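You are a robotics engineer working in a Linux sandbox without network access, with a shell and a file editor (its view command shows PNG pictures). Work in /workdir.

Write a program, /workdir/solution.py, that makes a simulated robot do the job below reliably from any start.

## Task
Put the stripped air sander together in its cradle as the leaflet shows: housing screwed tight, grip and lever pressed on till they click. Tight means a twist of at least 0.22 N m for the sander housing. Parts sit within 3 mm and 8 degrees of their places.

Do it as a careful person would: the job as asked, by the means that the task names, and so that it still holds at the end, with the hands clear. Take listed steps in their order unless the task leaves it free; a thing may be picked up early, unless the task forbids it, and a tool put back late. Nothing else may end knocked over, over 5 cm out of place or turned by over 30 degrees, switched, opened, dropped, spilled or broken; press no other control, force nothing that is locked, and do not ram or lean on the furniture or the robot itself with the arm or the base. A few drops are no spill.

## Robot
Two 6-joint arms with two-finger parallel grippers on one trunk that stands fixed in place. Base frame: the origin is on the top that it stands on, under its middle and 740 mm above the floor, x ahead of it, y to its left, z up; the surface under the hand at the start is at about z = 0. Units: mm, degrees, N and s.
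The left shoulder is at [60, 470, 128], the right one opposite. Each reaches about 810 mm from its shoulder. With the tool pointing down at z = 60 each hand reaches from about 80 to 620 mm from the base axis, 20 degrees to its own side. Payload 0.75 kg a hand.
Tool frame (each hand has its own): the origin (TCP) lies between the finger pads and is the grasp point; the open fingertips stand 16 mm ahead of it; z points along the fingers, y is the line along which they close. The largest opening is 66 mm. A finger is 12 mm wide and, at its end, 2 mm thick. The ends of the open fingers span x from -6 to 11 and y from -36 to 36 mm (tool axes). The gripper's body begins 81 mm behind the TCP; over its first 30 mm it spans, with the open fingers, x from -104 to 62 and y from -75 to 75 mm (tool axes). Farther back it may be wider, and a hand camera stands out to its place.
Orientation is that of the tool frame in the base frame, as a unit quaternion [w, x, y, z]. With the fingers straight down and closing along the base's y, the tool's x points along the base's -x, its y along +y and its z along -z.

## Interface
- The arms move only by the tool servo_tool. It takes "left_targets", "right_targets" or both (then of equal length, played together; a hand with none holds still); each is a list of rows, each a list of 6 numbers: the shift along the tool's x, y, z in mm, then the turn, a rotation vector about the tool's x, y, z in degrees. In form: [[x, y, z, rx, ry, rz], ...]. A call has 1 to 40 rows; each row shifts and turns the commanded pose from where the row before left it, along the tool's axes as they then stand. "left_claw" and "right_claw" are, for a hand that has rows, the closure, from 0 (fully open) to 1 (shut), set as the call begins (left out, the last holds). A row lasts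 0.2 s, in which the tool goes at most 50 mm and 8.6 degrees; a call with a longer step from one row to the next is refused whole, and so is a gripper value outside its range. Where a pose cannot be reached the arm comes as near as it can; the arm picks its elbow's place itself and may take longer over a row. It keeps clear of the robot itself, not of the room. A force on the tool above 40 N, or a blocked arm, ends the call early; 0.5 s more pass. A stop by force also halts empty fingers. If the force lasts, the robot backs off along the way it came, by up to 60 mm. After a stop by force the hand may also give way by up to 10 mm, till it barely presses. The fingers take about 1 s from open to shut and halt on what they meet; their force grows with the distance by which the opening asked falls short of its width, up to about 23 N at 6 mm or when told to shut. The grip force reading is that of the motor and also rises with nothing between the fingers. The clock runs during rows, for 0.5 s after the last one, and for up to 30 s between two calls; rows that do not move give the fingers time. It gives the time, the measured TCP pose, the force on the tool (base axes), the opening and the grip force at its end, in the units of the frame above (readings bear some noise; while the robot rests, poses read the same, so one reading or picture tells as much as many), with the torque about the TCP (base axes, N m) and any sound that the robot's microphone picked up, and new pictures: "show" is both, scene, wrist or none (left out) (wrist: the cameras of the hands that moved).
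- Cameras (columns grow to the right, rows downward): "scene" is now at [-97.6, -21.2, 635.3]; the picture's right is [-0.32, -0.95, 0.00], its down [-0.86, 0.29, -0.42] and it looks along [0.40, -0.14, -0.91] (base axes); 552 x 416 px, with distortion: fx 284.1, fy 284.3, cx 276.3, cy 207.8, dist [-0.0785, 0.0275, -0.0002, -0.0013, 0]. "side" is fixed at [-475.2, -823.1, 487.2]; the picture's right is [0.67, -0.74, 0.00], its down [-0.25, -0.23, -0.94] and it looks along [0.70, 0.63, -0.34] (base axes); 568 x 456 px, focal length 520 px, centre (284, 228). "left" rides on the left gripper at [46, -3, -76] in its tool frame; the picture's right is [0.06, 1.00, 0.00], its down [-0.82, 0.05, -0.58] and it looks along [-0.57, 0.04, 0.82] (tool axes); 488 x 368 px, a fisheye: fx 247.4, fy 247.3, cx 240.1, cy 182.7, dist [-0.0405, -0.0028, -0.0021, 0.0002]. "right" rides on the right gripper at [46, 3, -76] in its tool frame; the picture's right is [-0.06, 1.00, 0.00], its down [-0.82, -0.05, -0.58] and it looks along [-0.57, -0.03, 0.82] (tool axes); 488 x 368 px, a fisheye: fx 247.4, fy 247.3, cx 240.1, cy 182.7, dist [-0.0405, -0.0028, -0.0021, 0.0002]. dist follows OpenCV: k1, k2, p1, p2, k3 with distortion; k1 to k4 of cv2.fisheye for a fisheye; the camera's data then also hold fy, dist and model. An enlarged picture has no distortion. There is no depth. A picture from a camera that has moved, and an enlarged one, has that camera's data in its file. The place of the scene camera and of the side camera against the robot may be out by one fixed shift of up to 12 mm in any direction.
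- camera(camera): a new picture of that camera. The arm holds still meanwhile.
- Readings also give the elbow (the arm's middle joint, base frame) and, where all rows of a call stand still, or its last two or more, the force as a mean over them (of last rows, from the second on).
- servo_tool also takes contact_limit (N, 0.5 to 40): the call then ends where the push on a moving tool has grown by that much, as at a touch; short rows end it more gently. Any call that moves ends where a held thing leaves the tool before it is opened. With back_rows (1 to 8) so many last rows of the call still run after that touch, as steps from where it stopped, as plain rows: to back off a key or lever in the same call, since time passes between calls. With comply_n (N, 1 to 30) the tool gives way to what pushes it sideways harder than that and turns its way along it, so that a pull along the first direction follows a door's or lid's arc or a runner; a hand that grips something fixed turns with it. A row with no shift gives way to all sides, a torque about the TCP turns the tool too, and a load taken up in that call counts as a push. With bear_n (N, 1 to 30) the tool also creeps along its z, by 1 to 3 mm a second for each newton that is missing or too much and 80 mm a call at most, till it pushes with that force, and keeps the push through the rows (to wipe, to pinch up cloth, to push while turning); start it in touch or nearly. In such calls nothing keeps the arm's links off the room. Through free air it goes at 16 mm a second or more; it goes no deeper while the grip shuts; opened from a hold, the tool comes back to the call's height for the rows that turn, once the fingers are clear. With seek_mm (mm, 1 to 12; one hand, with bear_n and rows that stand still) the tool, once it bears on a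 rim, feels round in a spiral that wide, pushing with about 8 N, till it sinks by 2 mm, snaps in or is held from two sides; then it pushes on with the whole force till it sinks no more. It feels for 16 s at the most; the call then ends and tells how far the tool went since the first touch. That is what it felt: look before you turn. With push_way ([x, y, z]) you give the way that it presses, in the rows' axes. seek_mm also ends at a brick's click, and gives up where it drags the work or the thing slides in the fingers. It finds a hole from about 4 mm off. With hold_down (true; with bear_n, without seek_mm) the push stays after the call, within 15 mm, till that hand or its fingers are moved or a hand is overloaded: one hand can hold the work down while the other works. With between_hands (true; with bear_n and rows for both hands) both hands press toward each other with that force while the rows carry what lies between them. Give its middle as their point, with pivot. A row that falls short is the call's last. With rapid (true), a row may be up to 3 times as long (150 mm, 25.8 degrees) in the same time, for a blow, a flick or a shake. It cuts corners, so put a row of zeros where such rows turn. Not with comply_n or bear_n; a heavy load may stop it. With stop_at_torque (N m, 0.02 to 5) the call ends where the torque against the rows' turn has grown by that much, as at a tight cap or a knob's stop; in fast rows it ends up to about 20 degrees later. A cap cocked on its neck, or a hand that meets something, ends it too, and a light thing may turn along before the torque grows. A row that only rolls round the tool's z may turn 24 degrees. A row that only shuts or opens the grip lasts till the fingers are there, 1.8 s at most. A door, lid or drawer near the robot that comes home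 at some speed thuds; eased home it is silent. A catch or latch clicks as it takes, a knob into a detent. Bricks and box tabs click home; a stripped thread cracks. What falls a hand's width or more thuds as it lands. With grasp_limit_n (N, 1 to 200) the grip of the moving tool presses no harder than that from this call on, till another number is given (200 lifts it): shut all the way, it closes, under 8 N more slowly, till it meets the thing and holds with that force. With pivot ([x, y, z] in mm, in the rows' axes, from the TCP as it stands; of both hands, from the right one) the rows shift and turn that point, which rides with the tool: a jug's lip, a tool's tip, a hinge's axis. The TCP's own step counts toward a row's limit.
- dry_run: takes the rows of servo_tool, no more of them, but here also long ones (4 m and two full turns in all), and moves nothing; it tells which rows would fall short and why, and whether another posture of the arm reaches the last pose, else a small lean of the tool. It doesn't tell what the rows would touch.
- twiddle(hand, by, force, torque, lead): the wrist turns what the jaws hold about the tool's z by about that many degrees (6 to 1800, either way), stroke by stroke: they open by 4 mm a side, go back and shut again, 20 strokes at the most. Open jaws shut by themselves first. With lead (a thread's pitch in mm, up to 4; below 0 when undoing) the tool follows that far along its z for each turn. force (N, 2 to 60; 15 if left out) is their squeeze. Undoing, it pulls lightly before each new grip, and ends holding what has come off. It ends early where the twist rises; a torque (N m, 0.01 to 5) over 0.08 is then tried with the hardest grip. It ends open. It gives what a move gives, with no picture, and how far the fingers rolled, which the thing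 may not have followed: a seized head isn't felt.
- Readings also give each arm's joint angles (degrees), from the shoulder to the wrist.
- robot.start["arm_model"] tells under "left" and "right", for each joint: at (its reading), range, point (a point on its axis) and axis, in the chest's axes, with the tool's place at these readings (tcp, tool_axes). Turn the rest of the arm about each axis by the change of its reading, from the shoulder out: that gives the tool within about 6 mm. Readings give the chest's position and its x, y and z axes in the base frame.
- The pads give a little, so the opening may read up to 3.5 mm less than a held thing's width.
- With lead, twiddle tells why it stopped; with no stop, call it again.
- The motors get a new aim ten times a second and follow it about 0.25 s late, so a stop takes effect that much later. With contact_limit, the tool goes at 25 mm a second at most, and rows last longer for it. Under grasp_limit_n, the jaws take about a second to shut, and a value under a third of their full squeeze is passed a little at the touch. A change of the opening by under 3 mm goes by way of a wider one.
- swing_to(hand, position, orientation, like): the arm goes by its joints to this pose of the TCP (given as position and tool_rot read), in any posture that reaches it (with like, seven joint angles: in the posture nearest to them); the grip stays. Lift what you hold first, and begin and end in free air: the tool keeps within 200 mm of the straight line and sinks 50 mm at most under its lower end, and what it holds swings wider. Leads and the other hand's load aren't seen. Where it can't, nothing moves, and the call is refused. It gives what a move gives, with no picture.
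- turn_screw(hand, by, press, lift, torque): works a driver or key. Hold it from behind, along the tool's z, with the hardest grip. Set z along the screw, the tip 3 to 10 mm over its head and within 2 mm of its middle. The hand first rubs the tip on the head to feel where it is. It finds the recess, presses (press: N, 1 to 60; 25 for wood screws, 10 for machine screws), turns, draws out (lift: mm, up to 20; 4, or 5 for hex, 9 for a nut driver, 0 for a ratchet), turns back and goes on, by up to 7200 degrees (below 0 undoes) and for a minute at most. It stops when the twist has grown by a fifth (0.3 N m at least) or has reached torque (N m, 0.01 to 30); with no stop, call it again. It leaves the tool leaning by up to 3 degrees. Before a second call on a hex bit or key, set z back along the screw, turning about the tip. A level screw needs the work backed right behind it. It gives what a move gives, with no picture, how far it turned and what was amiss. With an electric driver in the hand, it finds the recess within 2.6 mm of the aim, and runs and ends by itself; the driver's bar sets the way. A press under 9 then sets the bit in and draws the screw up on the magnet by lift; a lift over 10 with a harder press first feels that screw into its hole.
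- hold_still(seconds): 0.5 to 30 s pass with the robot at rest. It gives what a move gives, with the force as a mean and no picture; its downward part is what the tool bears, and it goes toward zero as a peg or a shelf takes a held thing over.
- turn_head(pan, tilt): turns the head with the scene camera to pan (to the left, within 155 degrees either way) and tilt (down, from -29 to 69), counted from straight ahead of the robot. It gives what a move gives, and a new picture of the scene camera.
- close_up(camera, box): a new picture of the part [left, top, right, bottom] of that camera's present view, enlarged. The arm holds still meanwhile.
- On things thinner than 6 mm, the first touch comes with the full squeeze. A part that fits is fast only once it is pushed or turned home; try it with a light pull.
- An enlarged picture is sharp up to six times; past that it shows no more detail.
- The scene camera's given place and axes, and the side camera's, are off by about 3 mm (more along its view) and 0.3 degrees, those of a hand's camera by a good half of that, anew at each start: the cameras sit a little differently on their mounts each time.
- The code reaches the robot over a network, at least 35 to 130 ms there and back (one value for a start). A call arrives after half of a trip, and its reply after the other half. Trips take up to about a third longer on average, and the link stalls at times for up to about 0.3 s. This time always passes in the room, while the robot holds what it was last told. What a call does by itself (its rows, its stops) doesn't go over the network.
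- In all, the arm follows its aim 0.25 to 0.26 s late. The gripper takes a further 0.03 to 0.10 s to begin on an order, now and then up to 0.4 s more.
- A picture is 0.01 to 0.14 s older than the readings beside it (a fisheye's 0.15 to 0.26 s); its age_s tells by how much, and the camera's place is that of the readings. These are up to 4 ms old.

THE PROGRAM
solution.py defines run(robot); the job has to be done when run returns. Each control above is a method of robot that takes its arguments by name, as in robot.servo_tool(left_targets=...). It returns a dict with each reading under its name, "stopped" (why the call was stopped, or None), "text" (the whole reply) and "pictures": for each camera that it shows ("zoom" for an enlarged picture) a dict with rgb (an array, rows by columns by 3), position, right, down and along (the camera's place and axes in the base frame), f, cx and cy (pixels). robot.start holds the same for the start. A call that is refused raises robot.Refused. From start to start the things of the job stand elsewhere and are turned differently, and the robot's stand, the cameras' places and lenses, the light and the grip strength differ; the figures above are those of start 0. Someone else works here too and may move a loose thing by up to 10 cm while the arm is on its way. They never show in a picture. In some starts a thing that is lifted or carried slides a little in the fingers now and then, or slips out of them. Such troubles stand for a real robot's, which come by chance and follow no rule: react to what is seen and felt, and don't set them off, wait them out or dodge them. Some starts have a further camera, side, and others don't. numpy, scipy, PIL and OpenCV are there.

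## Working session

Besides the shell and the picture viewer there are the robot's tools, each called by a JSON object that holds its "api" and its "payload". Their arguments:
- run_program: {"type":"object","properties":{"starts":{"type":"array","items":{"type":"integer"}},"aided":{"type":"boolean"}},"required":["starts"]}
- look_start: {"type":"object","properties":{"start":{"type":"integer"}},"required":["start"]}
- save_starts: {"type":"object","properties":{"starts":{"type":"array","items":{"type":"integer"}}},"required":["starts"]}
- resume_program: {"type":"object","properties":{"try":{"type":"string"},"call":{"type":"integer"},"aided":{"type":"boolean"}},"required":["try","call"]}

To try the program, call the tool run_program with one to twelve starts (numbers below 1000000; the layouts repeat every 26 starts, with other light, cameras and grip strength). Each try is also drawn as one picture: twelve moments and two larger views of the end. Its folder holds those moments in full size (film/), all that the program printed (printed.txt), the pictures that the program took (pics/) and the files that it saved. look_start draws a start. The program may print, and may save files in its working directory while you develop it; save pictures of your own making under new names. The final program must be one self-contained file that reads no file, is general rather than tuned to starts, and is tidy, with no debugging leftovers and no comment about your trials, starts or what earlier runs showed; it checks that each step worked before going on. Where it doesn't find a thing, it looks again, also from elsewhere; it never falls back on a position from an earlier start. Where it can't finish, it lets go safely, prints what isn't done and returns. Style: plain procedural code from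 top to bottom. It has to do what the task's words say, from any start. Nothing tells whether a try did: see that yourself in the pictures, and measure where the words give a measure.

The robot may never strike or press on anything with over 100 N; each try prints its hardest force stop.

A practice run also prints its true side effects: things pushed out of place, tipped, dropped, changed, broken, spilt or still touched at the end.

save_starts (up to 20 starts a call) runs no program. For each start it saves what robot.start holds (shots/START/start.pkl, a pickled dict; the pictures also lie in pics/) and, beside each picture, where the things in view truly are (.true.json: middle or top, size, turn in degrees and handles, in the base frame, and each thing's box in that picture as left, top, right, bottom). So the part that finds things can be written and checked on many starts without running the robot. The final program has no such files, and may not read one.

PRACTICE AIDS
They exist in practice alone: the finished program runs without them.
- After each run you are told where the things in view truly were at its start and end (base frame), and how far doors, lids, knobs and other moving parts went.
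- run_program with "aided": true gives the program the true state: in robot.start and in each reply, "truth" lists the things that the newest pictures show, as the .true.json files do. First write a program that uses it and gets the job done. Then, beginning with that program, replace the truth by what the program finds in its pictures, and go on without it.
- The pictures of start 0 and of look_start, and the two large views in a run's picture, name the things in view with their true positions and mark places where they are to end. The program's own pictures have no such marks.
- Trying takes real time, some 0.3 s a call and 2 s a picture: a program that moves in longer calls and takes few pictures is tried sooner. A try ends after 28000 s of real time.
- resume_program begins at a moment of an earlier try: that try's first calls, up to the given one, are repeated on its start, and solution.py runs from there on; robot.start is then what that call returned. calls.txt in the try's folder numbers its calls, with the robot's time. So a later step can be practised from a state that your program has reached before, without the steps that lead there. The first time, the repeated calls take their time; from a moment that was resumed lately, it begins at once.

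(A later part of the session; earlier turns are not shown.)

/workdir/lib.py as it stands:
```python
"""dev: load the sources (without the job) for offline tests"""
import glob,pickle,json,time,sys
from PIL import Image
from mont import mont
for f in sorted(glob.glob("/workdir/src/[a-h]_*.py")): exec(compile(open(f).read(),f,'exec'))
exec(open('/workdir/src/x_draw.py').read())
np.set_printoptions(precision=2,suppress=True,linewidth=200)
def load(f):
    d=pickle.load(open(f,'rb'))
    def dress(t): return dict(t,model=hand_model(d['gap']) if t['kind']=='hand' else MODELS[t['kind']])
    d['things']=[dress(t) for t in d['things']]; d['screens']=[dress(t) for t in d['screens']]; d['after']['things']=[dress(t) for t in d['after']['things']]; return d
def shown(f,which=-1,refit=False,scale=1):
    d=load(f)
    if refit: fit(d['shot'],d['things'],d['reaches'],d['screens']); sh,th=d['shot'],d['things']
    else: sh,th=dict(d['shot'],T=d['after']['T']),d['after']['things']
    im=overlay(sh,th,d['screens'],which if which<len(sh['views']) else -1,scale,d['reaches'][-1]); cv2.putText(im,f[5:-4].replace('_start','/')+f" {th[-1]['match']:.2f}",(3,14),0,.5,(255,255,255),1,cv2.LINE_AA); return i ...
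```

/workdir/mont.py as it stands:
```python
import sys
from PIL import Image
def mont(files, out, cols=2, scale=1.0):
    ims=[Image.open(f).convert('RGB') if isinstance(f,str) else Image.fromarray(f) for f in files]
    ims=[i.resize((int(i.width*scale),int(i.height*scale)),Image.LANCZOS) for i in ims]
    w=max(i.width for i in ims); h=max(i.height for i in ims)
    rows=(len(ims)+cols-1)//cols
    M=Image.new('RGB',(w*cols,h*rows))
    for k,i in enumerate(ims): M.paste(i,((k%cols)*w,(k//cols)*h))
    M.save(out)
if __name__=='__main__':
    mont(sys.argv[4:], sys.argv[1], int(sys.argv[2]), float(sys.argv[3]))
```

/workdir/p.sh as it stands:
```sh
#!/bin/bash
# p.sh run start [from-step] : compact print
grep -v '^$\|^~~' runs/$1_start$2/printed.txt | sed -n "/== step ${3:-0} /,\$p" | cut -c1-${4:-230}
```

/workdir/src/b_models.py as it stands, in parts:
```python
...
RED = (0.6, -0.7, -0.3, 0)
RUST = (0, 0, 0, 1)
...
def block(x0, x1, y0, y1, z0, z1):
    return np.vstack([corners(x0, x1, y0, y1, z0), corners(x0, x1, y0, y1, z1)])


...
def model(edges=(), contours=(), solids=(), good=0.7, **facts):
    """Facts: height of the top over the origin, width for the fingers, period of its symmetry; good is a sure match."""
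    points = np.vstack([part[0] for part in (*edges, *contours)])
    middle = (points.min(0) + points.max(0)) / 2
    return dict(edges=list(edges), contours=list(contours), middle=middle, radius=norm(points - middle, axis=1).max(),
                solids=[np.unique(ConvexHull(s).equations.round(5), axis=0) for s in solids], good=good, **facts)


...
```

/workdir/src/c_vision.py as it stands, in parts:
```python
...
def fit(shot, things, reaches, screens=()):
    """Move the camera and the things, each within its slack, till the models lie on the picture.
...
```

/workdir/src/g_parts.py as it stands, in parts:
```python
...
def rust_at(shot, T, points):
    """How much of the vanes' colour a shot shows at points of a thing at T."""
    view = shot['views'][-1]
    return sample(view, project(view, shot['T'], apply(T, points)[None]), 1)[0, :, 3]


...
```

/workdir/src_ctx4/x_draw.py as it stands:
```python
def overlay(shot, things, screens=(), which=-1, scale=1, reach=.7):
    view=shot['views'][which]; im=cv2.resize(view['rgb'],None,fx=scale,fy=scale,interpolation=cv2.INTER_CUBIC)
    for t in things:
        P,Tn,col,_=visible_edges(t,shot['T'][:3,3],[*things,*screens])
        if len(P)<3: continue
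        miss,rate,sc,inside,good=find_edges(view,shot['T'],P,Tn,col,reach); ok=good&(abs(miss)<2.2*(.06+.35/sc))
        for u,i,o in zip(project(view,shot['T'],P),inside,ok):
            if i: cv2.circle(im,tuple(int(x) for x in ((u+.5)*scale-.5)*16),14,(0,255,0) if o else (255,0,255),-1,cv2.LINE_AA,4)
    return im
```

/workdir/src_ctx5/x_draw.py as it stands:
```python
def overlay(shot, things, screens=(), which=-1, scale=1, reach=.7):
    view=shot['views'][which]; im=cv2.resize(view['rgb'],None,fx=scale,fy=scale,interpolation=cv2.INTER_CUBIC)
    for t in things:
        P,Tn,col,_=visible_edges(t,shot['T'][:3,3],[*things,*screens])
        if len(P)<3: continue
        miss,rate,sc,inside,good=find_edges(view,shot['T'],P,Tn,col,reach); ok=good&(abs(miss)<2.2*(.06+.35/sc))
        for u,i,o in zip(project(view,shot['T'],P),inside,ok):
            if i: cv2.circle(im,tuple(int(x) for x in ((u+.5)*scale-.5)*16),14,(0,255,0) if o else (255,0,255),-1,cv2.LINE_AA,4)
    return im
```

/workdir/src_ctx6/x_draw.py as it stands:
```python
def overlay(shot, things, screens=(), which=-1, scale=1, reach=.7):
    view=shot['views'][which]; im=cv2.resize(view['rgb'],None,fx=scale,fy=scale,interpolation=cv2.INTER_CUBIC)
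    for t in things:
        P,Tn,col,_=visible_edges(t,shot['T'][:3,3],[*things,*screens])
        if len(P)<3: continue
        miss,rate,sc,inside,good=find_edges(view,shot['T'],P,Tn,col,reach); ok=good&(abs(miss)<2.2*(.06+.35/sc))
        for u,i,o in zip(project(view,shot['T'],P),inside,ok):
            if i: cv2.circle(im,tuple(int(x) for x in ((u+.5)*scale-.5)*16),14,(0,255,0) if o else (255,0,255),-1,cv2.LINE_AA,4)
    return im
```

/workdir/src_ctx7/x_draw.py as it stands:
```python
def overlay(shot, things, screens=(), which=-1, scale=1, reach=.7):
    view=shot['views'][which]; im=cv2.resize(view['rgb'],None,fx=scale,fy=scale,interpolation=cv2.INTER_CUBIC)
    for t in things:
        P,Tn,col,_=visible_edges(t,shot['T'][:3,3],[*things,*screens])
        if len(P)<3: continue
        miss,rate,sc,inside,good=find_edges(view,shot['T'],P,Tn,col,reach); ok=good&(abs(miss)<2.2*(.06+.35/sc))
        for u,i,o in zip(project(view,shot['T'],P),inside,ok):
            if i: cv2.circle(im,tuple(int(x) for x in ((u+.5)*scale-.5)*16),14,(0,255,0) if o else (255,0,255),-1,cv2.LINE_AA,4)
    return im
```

{"api": "run_program", "payload": {"starts": [78,79,80,82], "aided": true}}

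```text
start 78: the program ran to its end; ended at 267 s after 216 calls; force stops 0; side effects: none; picture: runs/039_start78/film.png
truly, at the start (base frame, mm): ball bearing middle [185.0, 88.0, 22.0], turned -105.0 degrees; ball bearing middle [205.0, 165.0, 22.0], turned -105.0 degrees; bronze end plate middle [226.0, 242.0, 23.0], turned -75.0 degrees; motor cylinder middle [283.0, 145.0, 29.0], turned -80.0 degrees; slotted rotor middle [262.0, 67.0, 29.0], turned -95.0 degrees; bronze end plate middle [303.0, 222.0, 23.0], turned -145.0 degrees; rotor vane middle [94.0, -171.0, 21.0], turned -122.0 degrees; rotor vane middle [77.0, -198.0, 21.0], turned -122.0 degrees; rotor vane middle [60.0, -225.0, 21.0], turned -122.0 degrees; rotor vane middle [43.0, -252.0, 21.0], turned -122.0 degrees; rotor vane middle [26.0, -279.0, 21.0], turned -122.0 degrees; sander housing middle [336.0, -309.0, 32.0], turned -68.0 degrees; palm grip middle [340.0, -458.0, 24.0], turned -84.0 degrees; paddle lever middle [272.0, -464.0, 36.0], turned -84.0 degrees; lever rest middle [310.0, -461.0, 28.0], turned -84.0 degrees; leaflet middle [550.0, -410.0, 133.0], turned -100.0 degrees
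truly, at the end (base frame, mm): ball bearing middle [185.0, 88.0, 22.0], turned -105.0 degrees; ball bearing middle [205.0, 165.0, 22.0], turned -105.0 degrees; bronze end plate middle [226.0, 242.0, 23.0], turned -75.0 degrees; motor cylinder middle [283.0, 145.0, 29.0], turned -80.0 degrees; slotted rotor middle [262.0, 67.0, 29.0], turned -95.0 degrees; bronze end plate middle [303.0, 222.0, 23.0], turned -145.0 degrees; rotor vane middle [148.0, -107.0, 14.0], turned 109.0 degrees; rotor vane middle [79.0, -199.0, 21.0], turned -123.0 degrees; rotor vane middle [61.0, -226.0, 21.0], turned -123.0 degrees; sander housing middle [336.0, -309.0, 32.0], turned -68.0 degrees; palm grip middle [340.0, -458.0, 24.0], turned -84.0 degrees; paddle lever middle [272.0, -464.0, 36.0], turned -84.0 degrees; lever rest middle [310.0, -461.0, 28.0], turned -84.0 degrees; leaflet middle [550.0, -410.0, 133.0], turned -100.0 degrees; motor parts board middle [244.0, 155.0, 9.0], turned -105.0 degrees
                                                                                                                                                                                                                                                                                                                                                                                                                                                                                                                                                                                                                                                                                                                                                                                                                                                                                                                                                                                                                                                                                                                                                                                                                                                                                                                                                                                                                                                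                                                                                                                                                                                                                                                                                                                                                                                                                                                                                                                                                                                                                                                                                                                                                                                             
real 385 | save a c91: the fingers have missed the lying vane | save a c116: the lying vane is no longer where it was | save a c139: the lying vane is no longer where it was | save a c162: the lying vane is no longer where it was | save a c188: the lying vane is no longer where it was | save a c211: the lying vane is no longer where it was

start 79: the program ran to its end; ended at 306 s after 237 calls; force stops 0; side effects: none; picture: runs/039_start79/film.png
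truly, at the start (base frame, mm): ball bearing middle [279.0, 75.0, 22.0], turned -77.0 degrees; ball bearing middle [262.0, 153.0, 22.0], turned -77.0 degrees; bronze end plate middle [244.0, 231.0, 23.0], turned -47.0 degrees; motor cylinder middle [340.0, 170.0, 29.0], turned -52.0 degrees; slotted rotor middle [357.0, 92.0, 29.0], turned -67.0 degrees; bronze end plate middle [322.0, 248.0, 23.0], turned -117.0 degrees; rotor vane middle [89.0, -231.0, 21.0], turned -86.0 degrees; rotor vane middle [91.0, -263.0, 21.0], turned -86.0 degrees; rotor vane middle [93.0, -295.0, 21.0], turned -86.0 degrees; rotor vane middle [96.0, -327.0, 21.0], turned -86.0 degrees; rotor vane middle [98.0, -359.0, 21.0], turned -86.0 degrees; sander housing middle [359.0, -322.0, 32.0], turned -59.0 degrees; palm grip middle [304.0, -483.0, 24.0], turned -88.0 degrees; paddle lever middle [236.0, -484.0, 36.0], turned -88.0 degrees; lever rest middle [274.0, -484.0, 28.0], turned -88.0 degrees; motor parts board middle [301.0, 161.0, 9.0], turned -77.0 degrees
truly, at the end (base frame, mm): ball bearing middle [279.0, 75.0, 22.0], turned -77.0 degrees; ball bearing middle [262.0, 153.0, 22.0], turned -77.0 degrees; bronze end plate middle [244.0, 231.0, 23.0], turned -47.0 degrees; motor cylinder middle [340.0, 170.0, 29.0], turned -52.0 degrees; slotted rotor middle [357.0, 92.0, 29.0], turned -67.0 degrees; bronze end plate middle [322.0, 248.0, 23.0], turned -117.0 degrees; rotor vane middle [130.0, -288.0, 2.0], turned 164.0 degrees; rotor vane middle [88.0, -231.0, 21.0], turned -85.0 degrees; rotor vane middle [90.0, -263.0, 21.0], turned -85.0 degrees; rotor vane middle [93.0, -294.0, 21.0], turned -85.0 degrees; rotor vane middle [96.0, -326.0, 21.0], turned -85.0 degrees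; sander housing middle [359.0, -322.0, 32.0], turned -59.0 degrees; palm grip middle [304.0, -483.0, 24.0], turned -88.0 degrees; paddle lever middle [236.0, -484.0, 36.0], turned -88.0 degrees; lever rest middle [274.0, -484.0, 28.0], turned -88.0 degrees; leaflet middle [593.0, -389.0, 133.0], turned -104.0 degrees
                                                                                                                                                                                                                                                                                                                                                                                                                                                                                                                                                                                                                                                                                                                                                                                                                                                                                                                                                                                                                                                                                                                                                                                                                                                                                                                                                                                                                                                                                                                                                                                                                                                                                                                                                                                                                                                                                                                                                                                                                                                                                                                                                                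                                                              
real 426 | save a c104: the lying vane is no longer where it was | save a c127: the lying vane is no longer where it was | save a c153: cannot get the fingers round the lying vane | save a c179: cannot get the fingers round the lying vane | save a c205: cannot get the fingers round the lying vane | save a c232: cannot get the fingers round the lying vane

start 80: the program ran to its end; ended at 287 s after 227 calls; force stops 0; side effects: none; picture: runs/039_start80/film.png
truly, at the start (base frame, mm): ball bearing middle [243.0, 101.0, 22.0], turned -101.0 degrees; ball bearing middle [258.0, 180.0, 22.0], turned -101.0 degrees; bronze end plate middle [273.0, 258.0, 23.0], turned -71.0 degrees; motor cylinder middle [337.0, 165.0, 29.0], turned -76.0 degrees; slotted rotor middle [322.0, 86.0, 29.0], turned -91.0 degrees; bronze end plate middle [352.0, 243.0, 23.0], turned -141.0 degrees; rotor vane middle [210.0, -234.0, 21.0], turned -99.0 degrees; rotor vane middle [205.0, -266.0, 21.0], turned -99.0 degrees; rotor vane middle [201.0, -298.0, 21.0], turned -99.0 degrees; rotor vane middle [196.0, -329.0, 21.0], turned -99.0 degrees; rotor vane middle [191.0, -361.0, 21.0], turned -99.0 degrees; sander housing middle [397.0, -249.0, 32.0], turned -112.0 degrees; palm grip middle [405.0, -448.0, 24.0], turned -78.0 degrees; paddle lever middle [338.0, -461.0, 36.0], turned -78.0 degrees; lever rest middle [375.0, -454.0, 28.0], turned -78.0 degrees; vane holder middle [201.0, -298.0, 9.0], turned -99.0 degrees
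truly, at the end (base frame, mm): ball bearing middle [243.0, 101.0, 22.0], turned -101.0 degrees; ball bearing middle [258.0, 180.0, 22.0], turned -101.0 degrees; bronze end plate middle [273.0, 258.0, 23.0], turned -71.0 degrees; motor cylinder middle [337.0, 165.0, 29.0], turned -76.0 degrees; slotted rotor middle [322.0, 86.0, 29.0], turned -91.0 degrees; bronze end plate middle [352.0, 243.0, 23.0], turned -141.0 degrees; rotor vane middle [211.0, -204.0, 2.0], turned -87.0 degrees; rotor vane middle [206.0, -275.0, 21.0], turned -99.0 degrees; rotor vane middle [201.0, -306.0, 21.0], turned -99.0 degrees; rotor vane middle [196.0, -338.0, 21.0], turned -99.0 degrees; rotor vane middle [191.0, -369.0, 21.0], turned -99.0 degrees; sander housing middle [397.0, -249.0, 32.0], turned -112.0 degrees; palm grip middle [405.0, -448.0, 24.0], turned -78.0 degrees; paddle lever middle [338.0, -461.0, 36.0], turned -78.0 degrees; lever rest middle [375.0, -454.0, 28.0], turned -78.0 degrees; leaflet middle [584.0, -495.0, 133.0], turned -83.0 degrees
                                                                                                                                                                                                                                                                                                                                                                                                                                                                                                                                                                                                                                                                                                                                                                                                                                                                                                                                                                                                                                                                                                                                                                                                                                                                                                                                                                                       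                                                                                                                                                                                                                                                                                                                                                                                                                                                                                                                                                                                                                                                                                                                                                                                                                                  
real 403 | save a c88: cannot get the fingers round the lying vane | save a c115: cannot get the fingers round the lying vane | save a c142: cannot get the fingers round the lying vane | save a c168: cannot get the fingers round the lying vane | save a c195: cannot get the fingers round the lying vane | save a c222: cannot get the fingers round the lying vane

start 82: the program ran to its end; ended at 279 s after 225 calls; force stops 1, the hardest at 42 N; side effects: none; picture: runs/039_start82/film.png
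truly, at the start (base frame, mm): ball bearing middle [284.0, 137.0, 22.0], turned -80.0 degrees; ball bearing middle [270.0, 216.0, 22.0], turned -80.0 degrees; bronze end plate middle [256.0, 295.0, 23.0], turned -50.0 degrees; motor cylinder middle [349.0, 230.0, 29.0], turned -55.0 degrees; slotted rotor middle [363.0, 151.0, 29.0], turned -70.0 degrees; bronze end plate middle [335.0, 309.0, 23.0], turned -120.0 degrees; rotor vane middle [178.0, -194.0, 21.0], turned -96.0 degrees; rotor vane middle [175.0, -226.0, 21.0], turned -96.0 degrees; rotor vane middle [171.0, -258.0, 21.0], turned -96.0 degrees; rotor vane middle [168.0, -290.0, 21.0], turned -96.0 degrees; rotor vane middle [165.0, -321.0, 21.0], turned -96.0 degrees; sander housing middle [313.0, -280.0, 32.0], turned -84.0 degrees; palm grip middle [280.0, -482.0, 24.0], turned -125.0 degrees; paddle lever middle [224.0, -443.0, 36.0], turned -125.0 degrees; sander foot middle [270.0, -38.0, 47.0], turned -90.0 degrees; leaflet middle [513.0, -427.0, 133.0], turned -98.0 degrees
truly, at the end (base frame, mm): ball bearing middle [284.0, 137.0, 22.0], turned -80.0 degrees; ball bearing middle [270.0, 216.0, 22.0], turned -80.0 degrees; bronze end plate middle [256.0, 295.0, 23.0], turned -50.0 degrees; motor cylinder middle [349.0, 230.0, 29.0], turned -55.0 degrees; slotted rotor middle [363.0, 151.0, 29.0], turned -70.0 degrees; bronze end plate middle [335.0, 309.0, 23.0], turned -120.0 degrees; rotor vane middle [191.0, -174.0, 11.0], turned -61.0 degrees; rotor vane middle [175.0, -226.0, 21.0], turned -96.0 degrees; rotor vane middle [171.0, -258.0, 21.0], turned -96.0 degrees; rotor vane middle [168.0, -290.0, 21.0], turned -96.0 degrees; rotor vane middle [165.0, -322.0, 21.0], turned -96.0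 degrees; sander housing middle [313.0, -280.0, 32.0], turned -84.0 degrees; palm grip middle [280.0, -482.0, 24.0], turned -125.0 degrees; paddle lever middle [224.0, -443.0, 36.0], turned -125.0 degrees; lever rest middle [255.0, -465.0, 28.0], turned -125.0 degrees; leaflet middle [531.0, -431.0, 133.0], turned -97.0 degrees
                                                                                                                                                                                                                                                                                                                                                                                                                                                                                                                                                                                                                                                                                                                                                                                                                                                                                                                                                                                                                                                                                                                                                                                                                                                                                                                                                                                                                                                                                                                                                                                                                                                                                                                                                                                                                                                                                                                                                                                                                                                                                                                                                      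                                                                                     
real 412 | save a c99: the lying vane is no longer where it was | save a c125: the lying vane is no longer where it was | save a c148: the lying vane is no longer where it was | save a c171: the lying vane is no longer where it was | save a c194: the lying vane is no longer where it was | save a c220: the lying vane is no longer where it was
```

```bash
cd /workdir && for s in 82 80; do echo "#### $s"; ./p.sh 039 $s 2 190 | grep -v "_housing c" | head -32; done
```

```text
#### 82
== step 2 at call 45 t 57.9
   [f017_holder c48]  holder m1.00/100 [-0.02 -0.04  0.    0.    0.   -0.07]
   [f018_vane c51]  vane m0.96/90 [-0.65 -1.86  0.19 -4.    0.03 -0.1 ]
   settle c53 True [1.3 1.6 3.3] [-0.2 -0.9  1. ] [ 0.2 -0.1  0.5]
   lower to 25.7 c56 True [ 0.1 -0.6  8.8] [ 0.2 -0.6  1.4] [ 0.2 -0.7 -0.4] [ 0.3 -0.   0.6] F [-0.7, 1.4, 2.1]
   take_hold c58 1.9
DROPPED []
== step 3 at call 67 t 91.1
   [f020_lyingvane c82]  lying vane m0.36/171 [ 2.09 -1.27 -0.    0.    0.    2.51]
   [f021_lyingvane c82]  lying vane m0.33/171 [ 1.86 -1.67 -0.    0.    0.    2.2 ]
   [f022_lyingvane c82]  lying vane m0.46/171 [-1.05 -1.87 -0.01  0.    0.    5.51]
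   [f023_lyingvane c82]  lying vane m0.35/171 [ 2.55 -1.14  0.    0.    0.    2.77]
   [f024_lyingvane c82]  lying vane m0.30/171 [-0.22 -0.5  -0.    0.    0.    1.18]
   [f025_lyingvane c82]  lying vane m0.45/171 [-0.56 -1.92 -0.01  0.    0.    5.46]
   [f026_lyingvane c82]  lying vane m0.32/171 [-1.21 -0.4  -0.01  0.    0.   -3.33]
   [f027_lyingvane c82]  lying vane m0.32/171 [-1.96  0.86 -0.    0.    0.   -0.75]
   [f028_lyingvane c82]  lying vane m0.42/171 [-0.77  0.25 -0.    0.    0.    2.05]
   [f029_lyingvane c82]  lying vane m0.53/171 [0.09 0.88 0.02 0.   0.   4.35]
   [f030_lyingvane c82]  lying vane m0.44/171 [ 2.11 -0.43  0.01  0.    0.   -2.89]
   [f031_lyingvane c82]  lying vane m0.43/171 [-0.59 -1.45 -0.01  0.    0.    5.71]
   [f032_lyingvane c96]  lying vane m0.37/171 [ 0.08 -0.84 -0.    0.    0.    6.71]
   [f033_lyingvane c96]  lying vane m0.42/171 [ 0.02  0.56  0.01  0.    0.   -3.1 ]
   [f034_lyingvane c96]  lying vane m0.50/171 [-1.74  0.16 -0.01  0.    0.    5.6 ]
   [f035_lyingvane c96]  lying vane m0.42/171 [-0.01 -0.75 -0.    0.    0.    6.96]
   [f036_lyingvane c96]  lying vane m0.53/171 [-1.85 -0.13 -0.01  0.    0.    5.69]
   [f037_lyingvane c96]  lying vane m0.46/171 [ 0.38  0.4  -0.    0.    0.   -5.53]
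   [f038_lyingvane c96]  lying vane m0.51/171 [-0.84  1.07 -0.01  0.    0.   -1.37]
   [f039_lyingvane c96]  lying vane m0.56/171 [-1.01 -0.83 -0.01  0.    0.    5.66]
   [f040_lyingvane c96]  lying vane m0.44/171 [-1.77 -1.42 -0.01  0.    0.   -7.89]
   [f041_lyingvane c96]  lying vane m0.64/171 [-0.41  0.4  -0.    0.    0.   -3.5 ]
   <servo_tool c97> | stops so far: 1, the hardest at 42 N | stopped in row 7 (right hand): the force on the tool passed its limit at 42 N (the readings are from after the stop); the command
   [f042_lyingvane c99]  lying vane m0.09/171 [ 1.23 -0.6   0.03  0.    0.   -0.94]
#### 80
== step 2 at call 45 t 54.3
   [f017_holder c48]  holder m1.00/100 [-0.27 -0.05  0.    0.    0.    0.2 ]
   [f018_vane c51]  vane m0.87/76 [-0.25 -1.57  0.07 -2.8   0.98  1.51]
   settle c52 True [0.4 0.2 2.9] [ 0.1 -0.   0.7]
   lower to 25.5 c56 True [ 0.6  0.3 10.6] [ 0.3 -0.3  2.8] [0.6 0.2 1.4] [ 1.   0.5 -0.2] [0.1 0.1 0.8] F [-0.5, 0.2, 1.8]
   take_hold c58 2.0
DROPPED [([211.0, -204.0, 2.0], 90, -87.0)]
== step 3 at call 67 t 82.6
   [f020_lyingvane c82]  lying vane m0.67/171 [0.37 1.41 0.02 0.   0.   3.54]
   [f021_lyingvane c85]  lying vane m0.87/171 [ -2.11  -0.18 -11.02   0.     0.    -0.2 ]
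   settle c86 True [0.7 0.3 3.1] [ 0.  -0.1  0.4]
   lower to 5.2 c88 False [ 0.4 -0.5  8. ] [0.7 0.3 7. ] [ 0.2 -0.1  0.4] F [-3.8, -3.5, 19.4]
save a: cannot get the fingers round the lying vane
   [f023_lyingvane c108]  lying vane m0.73/171 [-0.58  0.18  0.02  0.    0.   -0.71]
   [f024_lyingvane c111]  lying vane m0.87/171 [ -0.7    2.49 -10.71   0.     0.     3.9 ]
   settle c112 True [ 0.3 -0.2  3.2] [ 0.1 -0.2  0.4]
   lower to 5.5 c115 False [ 0.4 -0.7  8.2] [ 0.3 -0.2  6.6] [0.3 0.4 6.6] [ 0.5 -0.2  0.3] F [-4.9, -9.1, 35.9]
save a: cannot get the fingers round the lying vane
   [f026_lyingvane c135]  lying vane m0.80/171 [-0.64  0.54  0.    0.    0.    1.18]
   [f027_lyingvane c138]  lying vane m0.86/171 [ -0.65   3.3  -10.7    0.     0.     2.13]
   settle c139 True [0.3 0.  3.8] [-0.  -0.2  0.2]
   lower to 5.5 c142 False [ 0.2 -0.5  8.4] [0.3 0.1 6.9] [0.3 0.7 6.8] [ 0.3 -0.2  0.2] F [-5.6, -8.3, 35.1]
save a: cannot get the fingers round the lying vane
   [f029_lyingvane c162]  lying vane m0.74/171 [ 0.53 -0.16  0.01  0.    0.    0.65]
   [f030_lyingvane c165]  lying vane m0.85/171 [ -0.42   2.18 -10.89   0.     0.    -3.44]
   settle c166 True [0.9 0.3 3.2] [ 0.2 -0.1  0.5]
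   lower to 5.3 c168 False [ 0.8 -0.5  8.6] [ 0.6 -0.   7. ] [ 0.3 -0.1  0.3] F [-4.1, -4.2, 20.7]
save a: cannot get the fingers round the lying vane
   [f032_lyingvane c188]  lying vane m0.65/171 [-0.68  0.65  0.01  0.    0.    3.  ]
   [f033_lyingvane c191]  lying vane m0.86/171 [ -0.47   1.73 -10.68   0.     0.     0.2 ]
   settle c192 True [ 0.9 -0.3  4. ] [-0.1 -0.3  0.2]
   lower to 5.5 c195 False [ 0.7 -0.6  8.3] [0.7 0.  6.7] [0.7 0.6 6.6] [ 0.3 -0.3  0.2] F [-5.8, -8.2, 35.6]
```

```bash
cd /workdir && for s in 78 79; do echo "#### $s"; ./p.sh 039 $s 2 190 | grep -v "_housing c" | sed -n 5,30p; done
```

```text
#### 78
   lower to 25.6 c56 True [ 1.4  0.7 10.8] [1.5 0.5 2.8] [1.3 0.6 0.8] [ 1.6 -0.6  0. ] [ 0.1 -0.   0.1] F [-0.5, 0.4, 2.2]
   take_hold c58 1.9
DROPPED [([148.0, -107.0, 14.0], 90, 109.0)]
== step 3 at call 67 t 87.3
   [f020_lyingvane c82]  lying vane m0.64/171 [ 0.17  1.39  0.03  0.    0.   -1.96]
   [f021_lyingvane c85]  lying vane m0.82/171 [-2.11  2.12 -0.71  0.    0.    3.39]
   settle c86 True [ 0.3 -0.1  4. ] [0.  0.1 0.1]
   lower to 15.5 c89 True [ 0.2 -0.9  8.6] [ 0.3 -0.3  2. ] [ 0.4 -0.4  0.4] [-0.1  0.1  0. ] F [-0.5, 0.0, 1.1]
save a: the fingers have missed the lying vane
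TRUTH before release ([148.0, -107.0, 14.0], 90, 109.0) believed (array([ 143.81, -103.63,   17.12]), np.float64(0.0)) q [ 76.  14. 111.  -1.  57.  56.]
TRUTH after release ([148.0, -107.0, 14.0], 90, 109.0) believed None q [76.  4. 96. -1. 81. 56.]
   [f023_lyingvane c113]  lying vane m0.52/171 [-0.5   0.59  0.    0.    0.    0.77]
   [f024_lyingvane c113]  lying vane m0.55/171 [ 0.09  0.83  0.01  0.    0.   -1.39]
   [f025_lyingvane c113]  lying vane m0.60/171 [ 1.07  0.06 -0.    0.    0.    2.37]
   [f026_lyingvane c116]  lying vane m0.22/171 [-1.53 -1.2  -0.49  0.    0.    0.97]
save a: the lying vane is no longer where it was
   [f028_lyingvane c136]  lying vane m0.57/171 [-0.77  0.11  0.01  0.    0.    0.81]
   [f029_lyingvane c136]  lying vane m0.47/171 [-0.33 -0.26 -0.    0.    0.   -2.16]
   [f030_lyingvane c136]  lying vane m0.52/171 [-1.57  0.89  0.01  0.    0.   -0.82]
   [f031_lyingvane c136]  lying vane m0.58/171 [ 0.07 -0.85  0.    0.    0.    1.18]
   [f032_lyingvane c136]  lying vane m0.47/171 [ 0.04 -0.93 -0.01  0.    0.   -2.17]
   [f033_lyingvane c136]  lying vane m0.49/171 [-0.72  0.84  0.01  0.    0.   -0.45]
   [f034_lyingvane c136]  lying vane m0.59/171 [ 0.77 -0.55  0.01  0.    0.    1.34]
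   [f035_lyingvane c136]  lying vane m0.47/171 [ 0.05  0.08 -0.    0.    0.   -2.15]
   [f036_lyingvane c136]  lying vane m0.45/171 [-1.51  1.11  0.    0.    0.    0.45]
   [f037_lyingvane c136]  lying vane m0.40/171 [ 1.26 -0.15 -0.01  0.    0.   -0.14]
#### 79
   lower to 25.5 c75 True [-0.1  0.7  7.4] [-0.   0.1  2.2] [ 0.1 -0.4  0.3] [ 0.3 -0.   0.3] F [-1.0, 0.4, 1.8]
   take_hold c77 1.7
DROPPED [([130.0, -288.0, 2.0], 90, 164.0)]
== step 3 at call 86 t 112.0
   [f021_lyingvane c101]  lying vane m0.33/72 [-1.05  0.43 -0.    0.    0.   -1.87]
   [f022_lyingvane c101]  lying vane m0.44/171 [-0.89 -0.12 -0.01  0.    0.    4.34]
   [f023_lyingvane c101]  lying vane m0.38/112 [-0.5  -0.14 -0.    0.    0.    1.36]
   [f024_lyingvane c101]  lying vane m0.35/18 [-0.69  0.18 -0.    0.    0.   -0.64]
   [f025_lyingvane c101]  lying vane m0.37/98 [ 0.59 -3.27 -0.02  0.    0.    2.22]
   [f026_lyingvane c101]  lying vane m0.46/171 [-0.38 -0.15 -0.01  0.    0.    3.83]
   [f027_lyingvane c101]  lying vane m0.00/0 [0. 0. 0. 0. 0. 0.]
   [f028_lyingvane c101]  lying vane m0.58/124 [1.4  0.8  0.01 0.   0.   2.43]
   [f029_lyingvane c101]  lying vane m0.08/25 [-0.12 -0.38 -0.    0.    0.   -0.03]
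   [f030_lyingvane c101]  lying vane m0.42/171 [0.12 0.05 0.   0.   0.   5.86]
   [f031_lyingvane c101]  lying vane m0.43/171 [ 2.   -0.33  0.01  0.    0.    3.55]
   [f032_lyingvane c101]  lying vane m0.66/171 [ 0.7   0.9   0.02  0.    0.   -1.6 ]
   [f033_lyingvane c104]  lying vane m0.19/171 [ 0.7  -0.81 -0.14  0.    0.    0.52]
save a: the lying vane is no longer where it was
   [f035_lyingvane c124]  lying vane m0.61/171 [-1.51  0.3  -0.01  0.    0.    6.21]
   [f036_lyingvane c127]  lying vane m0.00/171 [0. 0. 0. 0. 0. 0.]
save a: the lying vane is no longer where it was
   [f038_lyingvane c147]  lying vane m0.52/171 [ 2.31 -1.45  0.    0.    0.    0.33]
   [f039_lyingvane c147]  lying vane m0.42/171 [-0.18 -0.62 -0.01  0.    0.    1.41]
   [f040_lyingvane c147]  lying vane m0.80/81 [ 0.32 -1.09  0.    0.    0.    5.92]
   [f041_lyingvane c150]  lying vane m0.69/86 [ 0.06 -0.72  0.01  0.    0.    0.78]
   settle c152 True [ 2.6 -0.2  3. ] [-0.7  0.5  2. ] [-0.1 -0.1 -0.1]
```

```bash
cd /workdir && cat > t40.py <<'E'
from lib import *
shape=np.vstack([block(-4.25,4.25,-1.2,1.2,0.4,20.6),block(-3.85,3.85,-1.6,1.6,0.4,20.6),block(-3.85,3.85,-1.2,1.2,0,21)])
shape=(shape-[0,0,10.5])[:,[2,0,1]]+[0,0,1.6]
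ims=[]
for f,z in [('80/f020',0),('80/f021',0),('80/f027',0),('78/f020',12),('78/f021',12),('79/f040',0),('79/f041',0),('82/f041',0)]:
    f='runs/039_start'+f+'_lyingvane.pkl'; out=[]
    for col in (RED,RUST):
        d=load(f); p=dict(d['after']['things'][0],model=model([],[(shape,col)],[shape],.6),slack=np.array([8,8,15,0,0,5.]))
        fit(d['shot'],[p],(2,2,1.5,1,.6,.4,.4,.4),d['screens']); out.append(f"z{p['T'][2,3]:.1f} m{p['match']:.2f}")
    print(f[14:22],z,out,'rust',rust_at(d['shot'],p['T'],[[x,0,3.2] for x in (-7,0,7)]).round(),p['T'][:2,3])
    ims.append(overlay(d['shot'],[p],d['screens']))
mont(ims,'tmp/a.png',4,.75)
E
python3 t40.py
```

```text
80/f020_ 0 ['z18.1 m0.67', 'z8.0 m0.96'] rust [37. 37. 38.] [ 201.53 -204.95]
80/f021_ 0 ['z1.3 m1.00', 'z0.9 m1.00'] rust [48. 45. 46.] [ 200.91 -205.2 ]
80/f027_ 0 ['z1.4 m1.00', 'z1.0 m1.00'] rust [44. 44. 46.] [ 201.22 -205.33]
78/f020_ 12 ['z27.5 m0.97', 'z12.2 m0.91'] rust [38. 39. 39.] [ 146.9  -104.02]
78/f021_ 12 ['z12.4 m1.00', 'z12.4 m1.00'] rust [45. 45. 41.] [ 145.25 -103.19]
79/f040_ 0 ['z16.9 m0.80', 'z16.2 m0.00'] rust [0. 0. 0.] [276.4  -13.11]
79/f041_ 0 ['z16.1 m0.67', 'z16.2 m0.00'] rust [0. 0. 0.] [276.45 -13.83]
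82/f041_ 0 ['z71.9 m0.63', 'z66.6 m0.51'] rust [39. 40. 38.] [ 536.84 -250.33]
```

View /workdir/tmp/a.png

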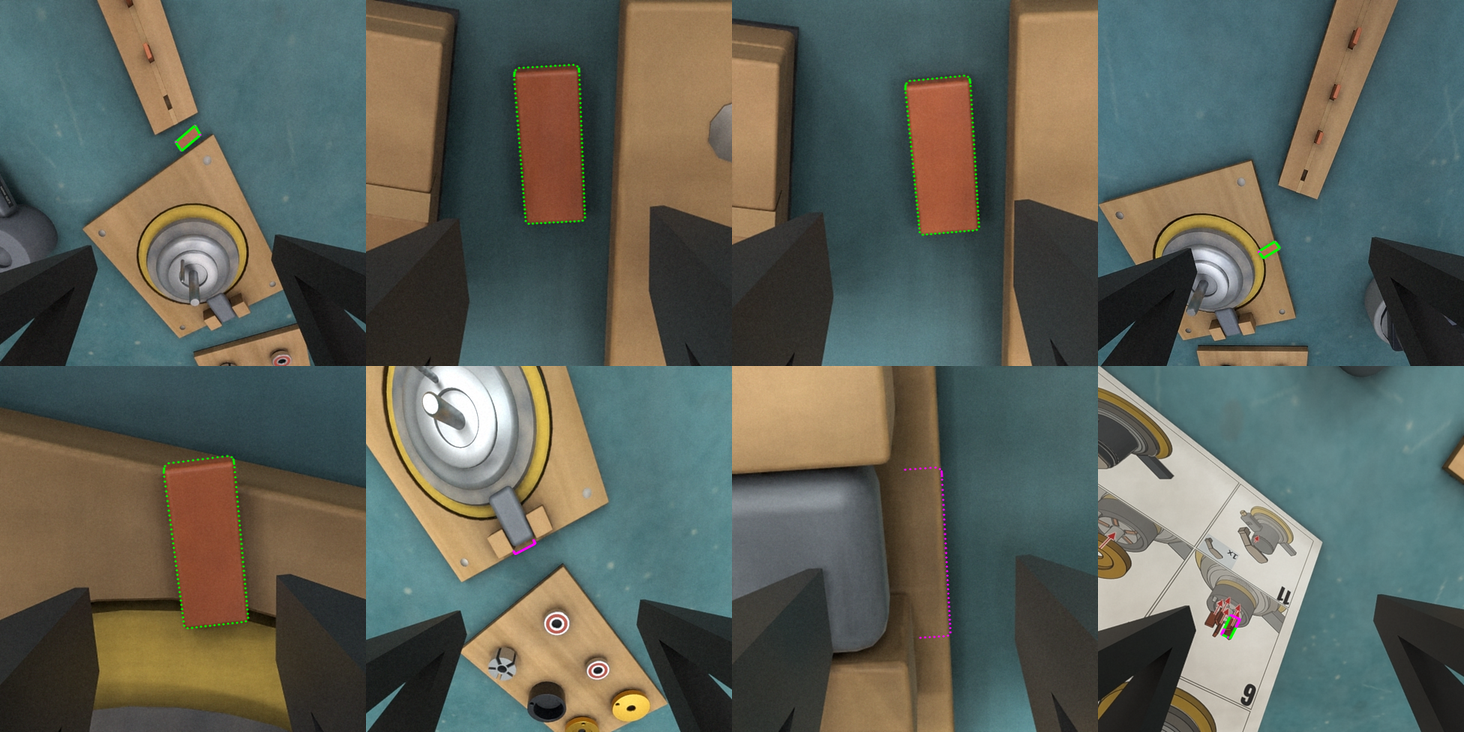

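```bash
cd /workdir && ls && wc -l src/* && cat build.py && ls runs | tail -20
```

```text
ba.py
body.py
build.py
devlib.py
dims.py
ed.py
lib.py
mont.py
p.sh
pics
plot.py
runs
sh.py
shots
slides.py
solution.py
src
src_ctx2
src_ctx3
src_ctx4
src_ctx5
src_ctx6
src_ctx7
start0
t1.py
t10.py
t11.py
t12.py
t13.py
t14.py
t15.py
t16.py
t17.py
t18.py
t19.py
t2.py
t20.py
t21.py
t22.py
t23.py
t24.py
t25.py
t26.py
t27.py
t28.py
t29.py
t3.py
t30.py
t31.py
t32.py
t33.py
t34.py
t35.py
t36.py
t37.py
t38.py
t39.py
t4.py
t40.py
t5.py
t6.py
t7.py
t8.py
t9.py
tmp
  122 src/a_geom.py
  168 src/b_models.py
  198 src/c_vision.py
  204 src/d_arm.py
   84 src/e_look.py
   48 src/f_survey.py
  390 src/g_parts.py
  217 src/h_job.py
   20 src/t_cal.py
   15 src/t_dry.py
   16 src/t_dry2.py
   16 src/t_ik.py
   10 src/t_pin.py
   15 src/t_sur.py
   22 src/t_vane.py
   81 src/x_dev.py
    9 src/x_draw.py
   46 src/y_drop.py
 1681 total
"""python3 build.py [job.py ...] [final] [state.pkl] [only=1,2,3]"""
import sys,glob,base64,zlib,pickle
args=sys.argv[1:]; final='final' in args; extra=[a for a in args if a.endswith('.py')]
s=''.join(open(f).read() for f in sorted(glob.glob('src/[a-h]_*.py'))+extra)
if not final:
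    st=[a for a in args if a.endswith('.pkl')]; only=[a[5:] for a in args if a.startswith('only=')]
    s+='\nRESUME='+(repr(base64.b64encode(zlib.compress(open(st[0],'rb').read()))) if st else 'None')+'\nONLY='+(f'[{only[0]}]' if only else 'None')+'\n'+open('src/x_dev.py').read()
    if 'drops' in args: s+=open('src/y_drop.py').read()
    if st: print('resume at call',pickle.load(open(st[0],'rb'))[1])
open('solution.py','w').write(s); compile(s,'solution.py','exec'); print(len(s.split('\n')),'lines')
036_start37
037_start52
037_start53
037_start54
037_start55
037_start56
037_start57
037_start58
037_start59
037_start60
037_start61
037_start62
037_start63
038_start37
038_start81
038_start88
039_start78
039_start79
039_start80
039_start82
```

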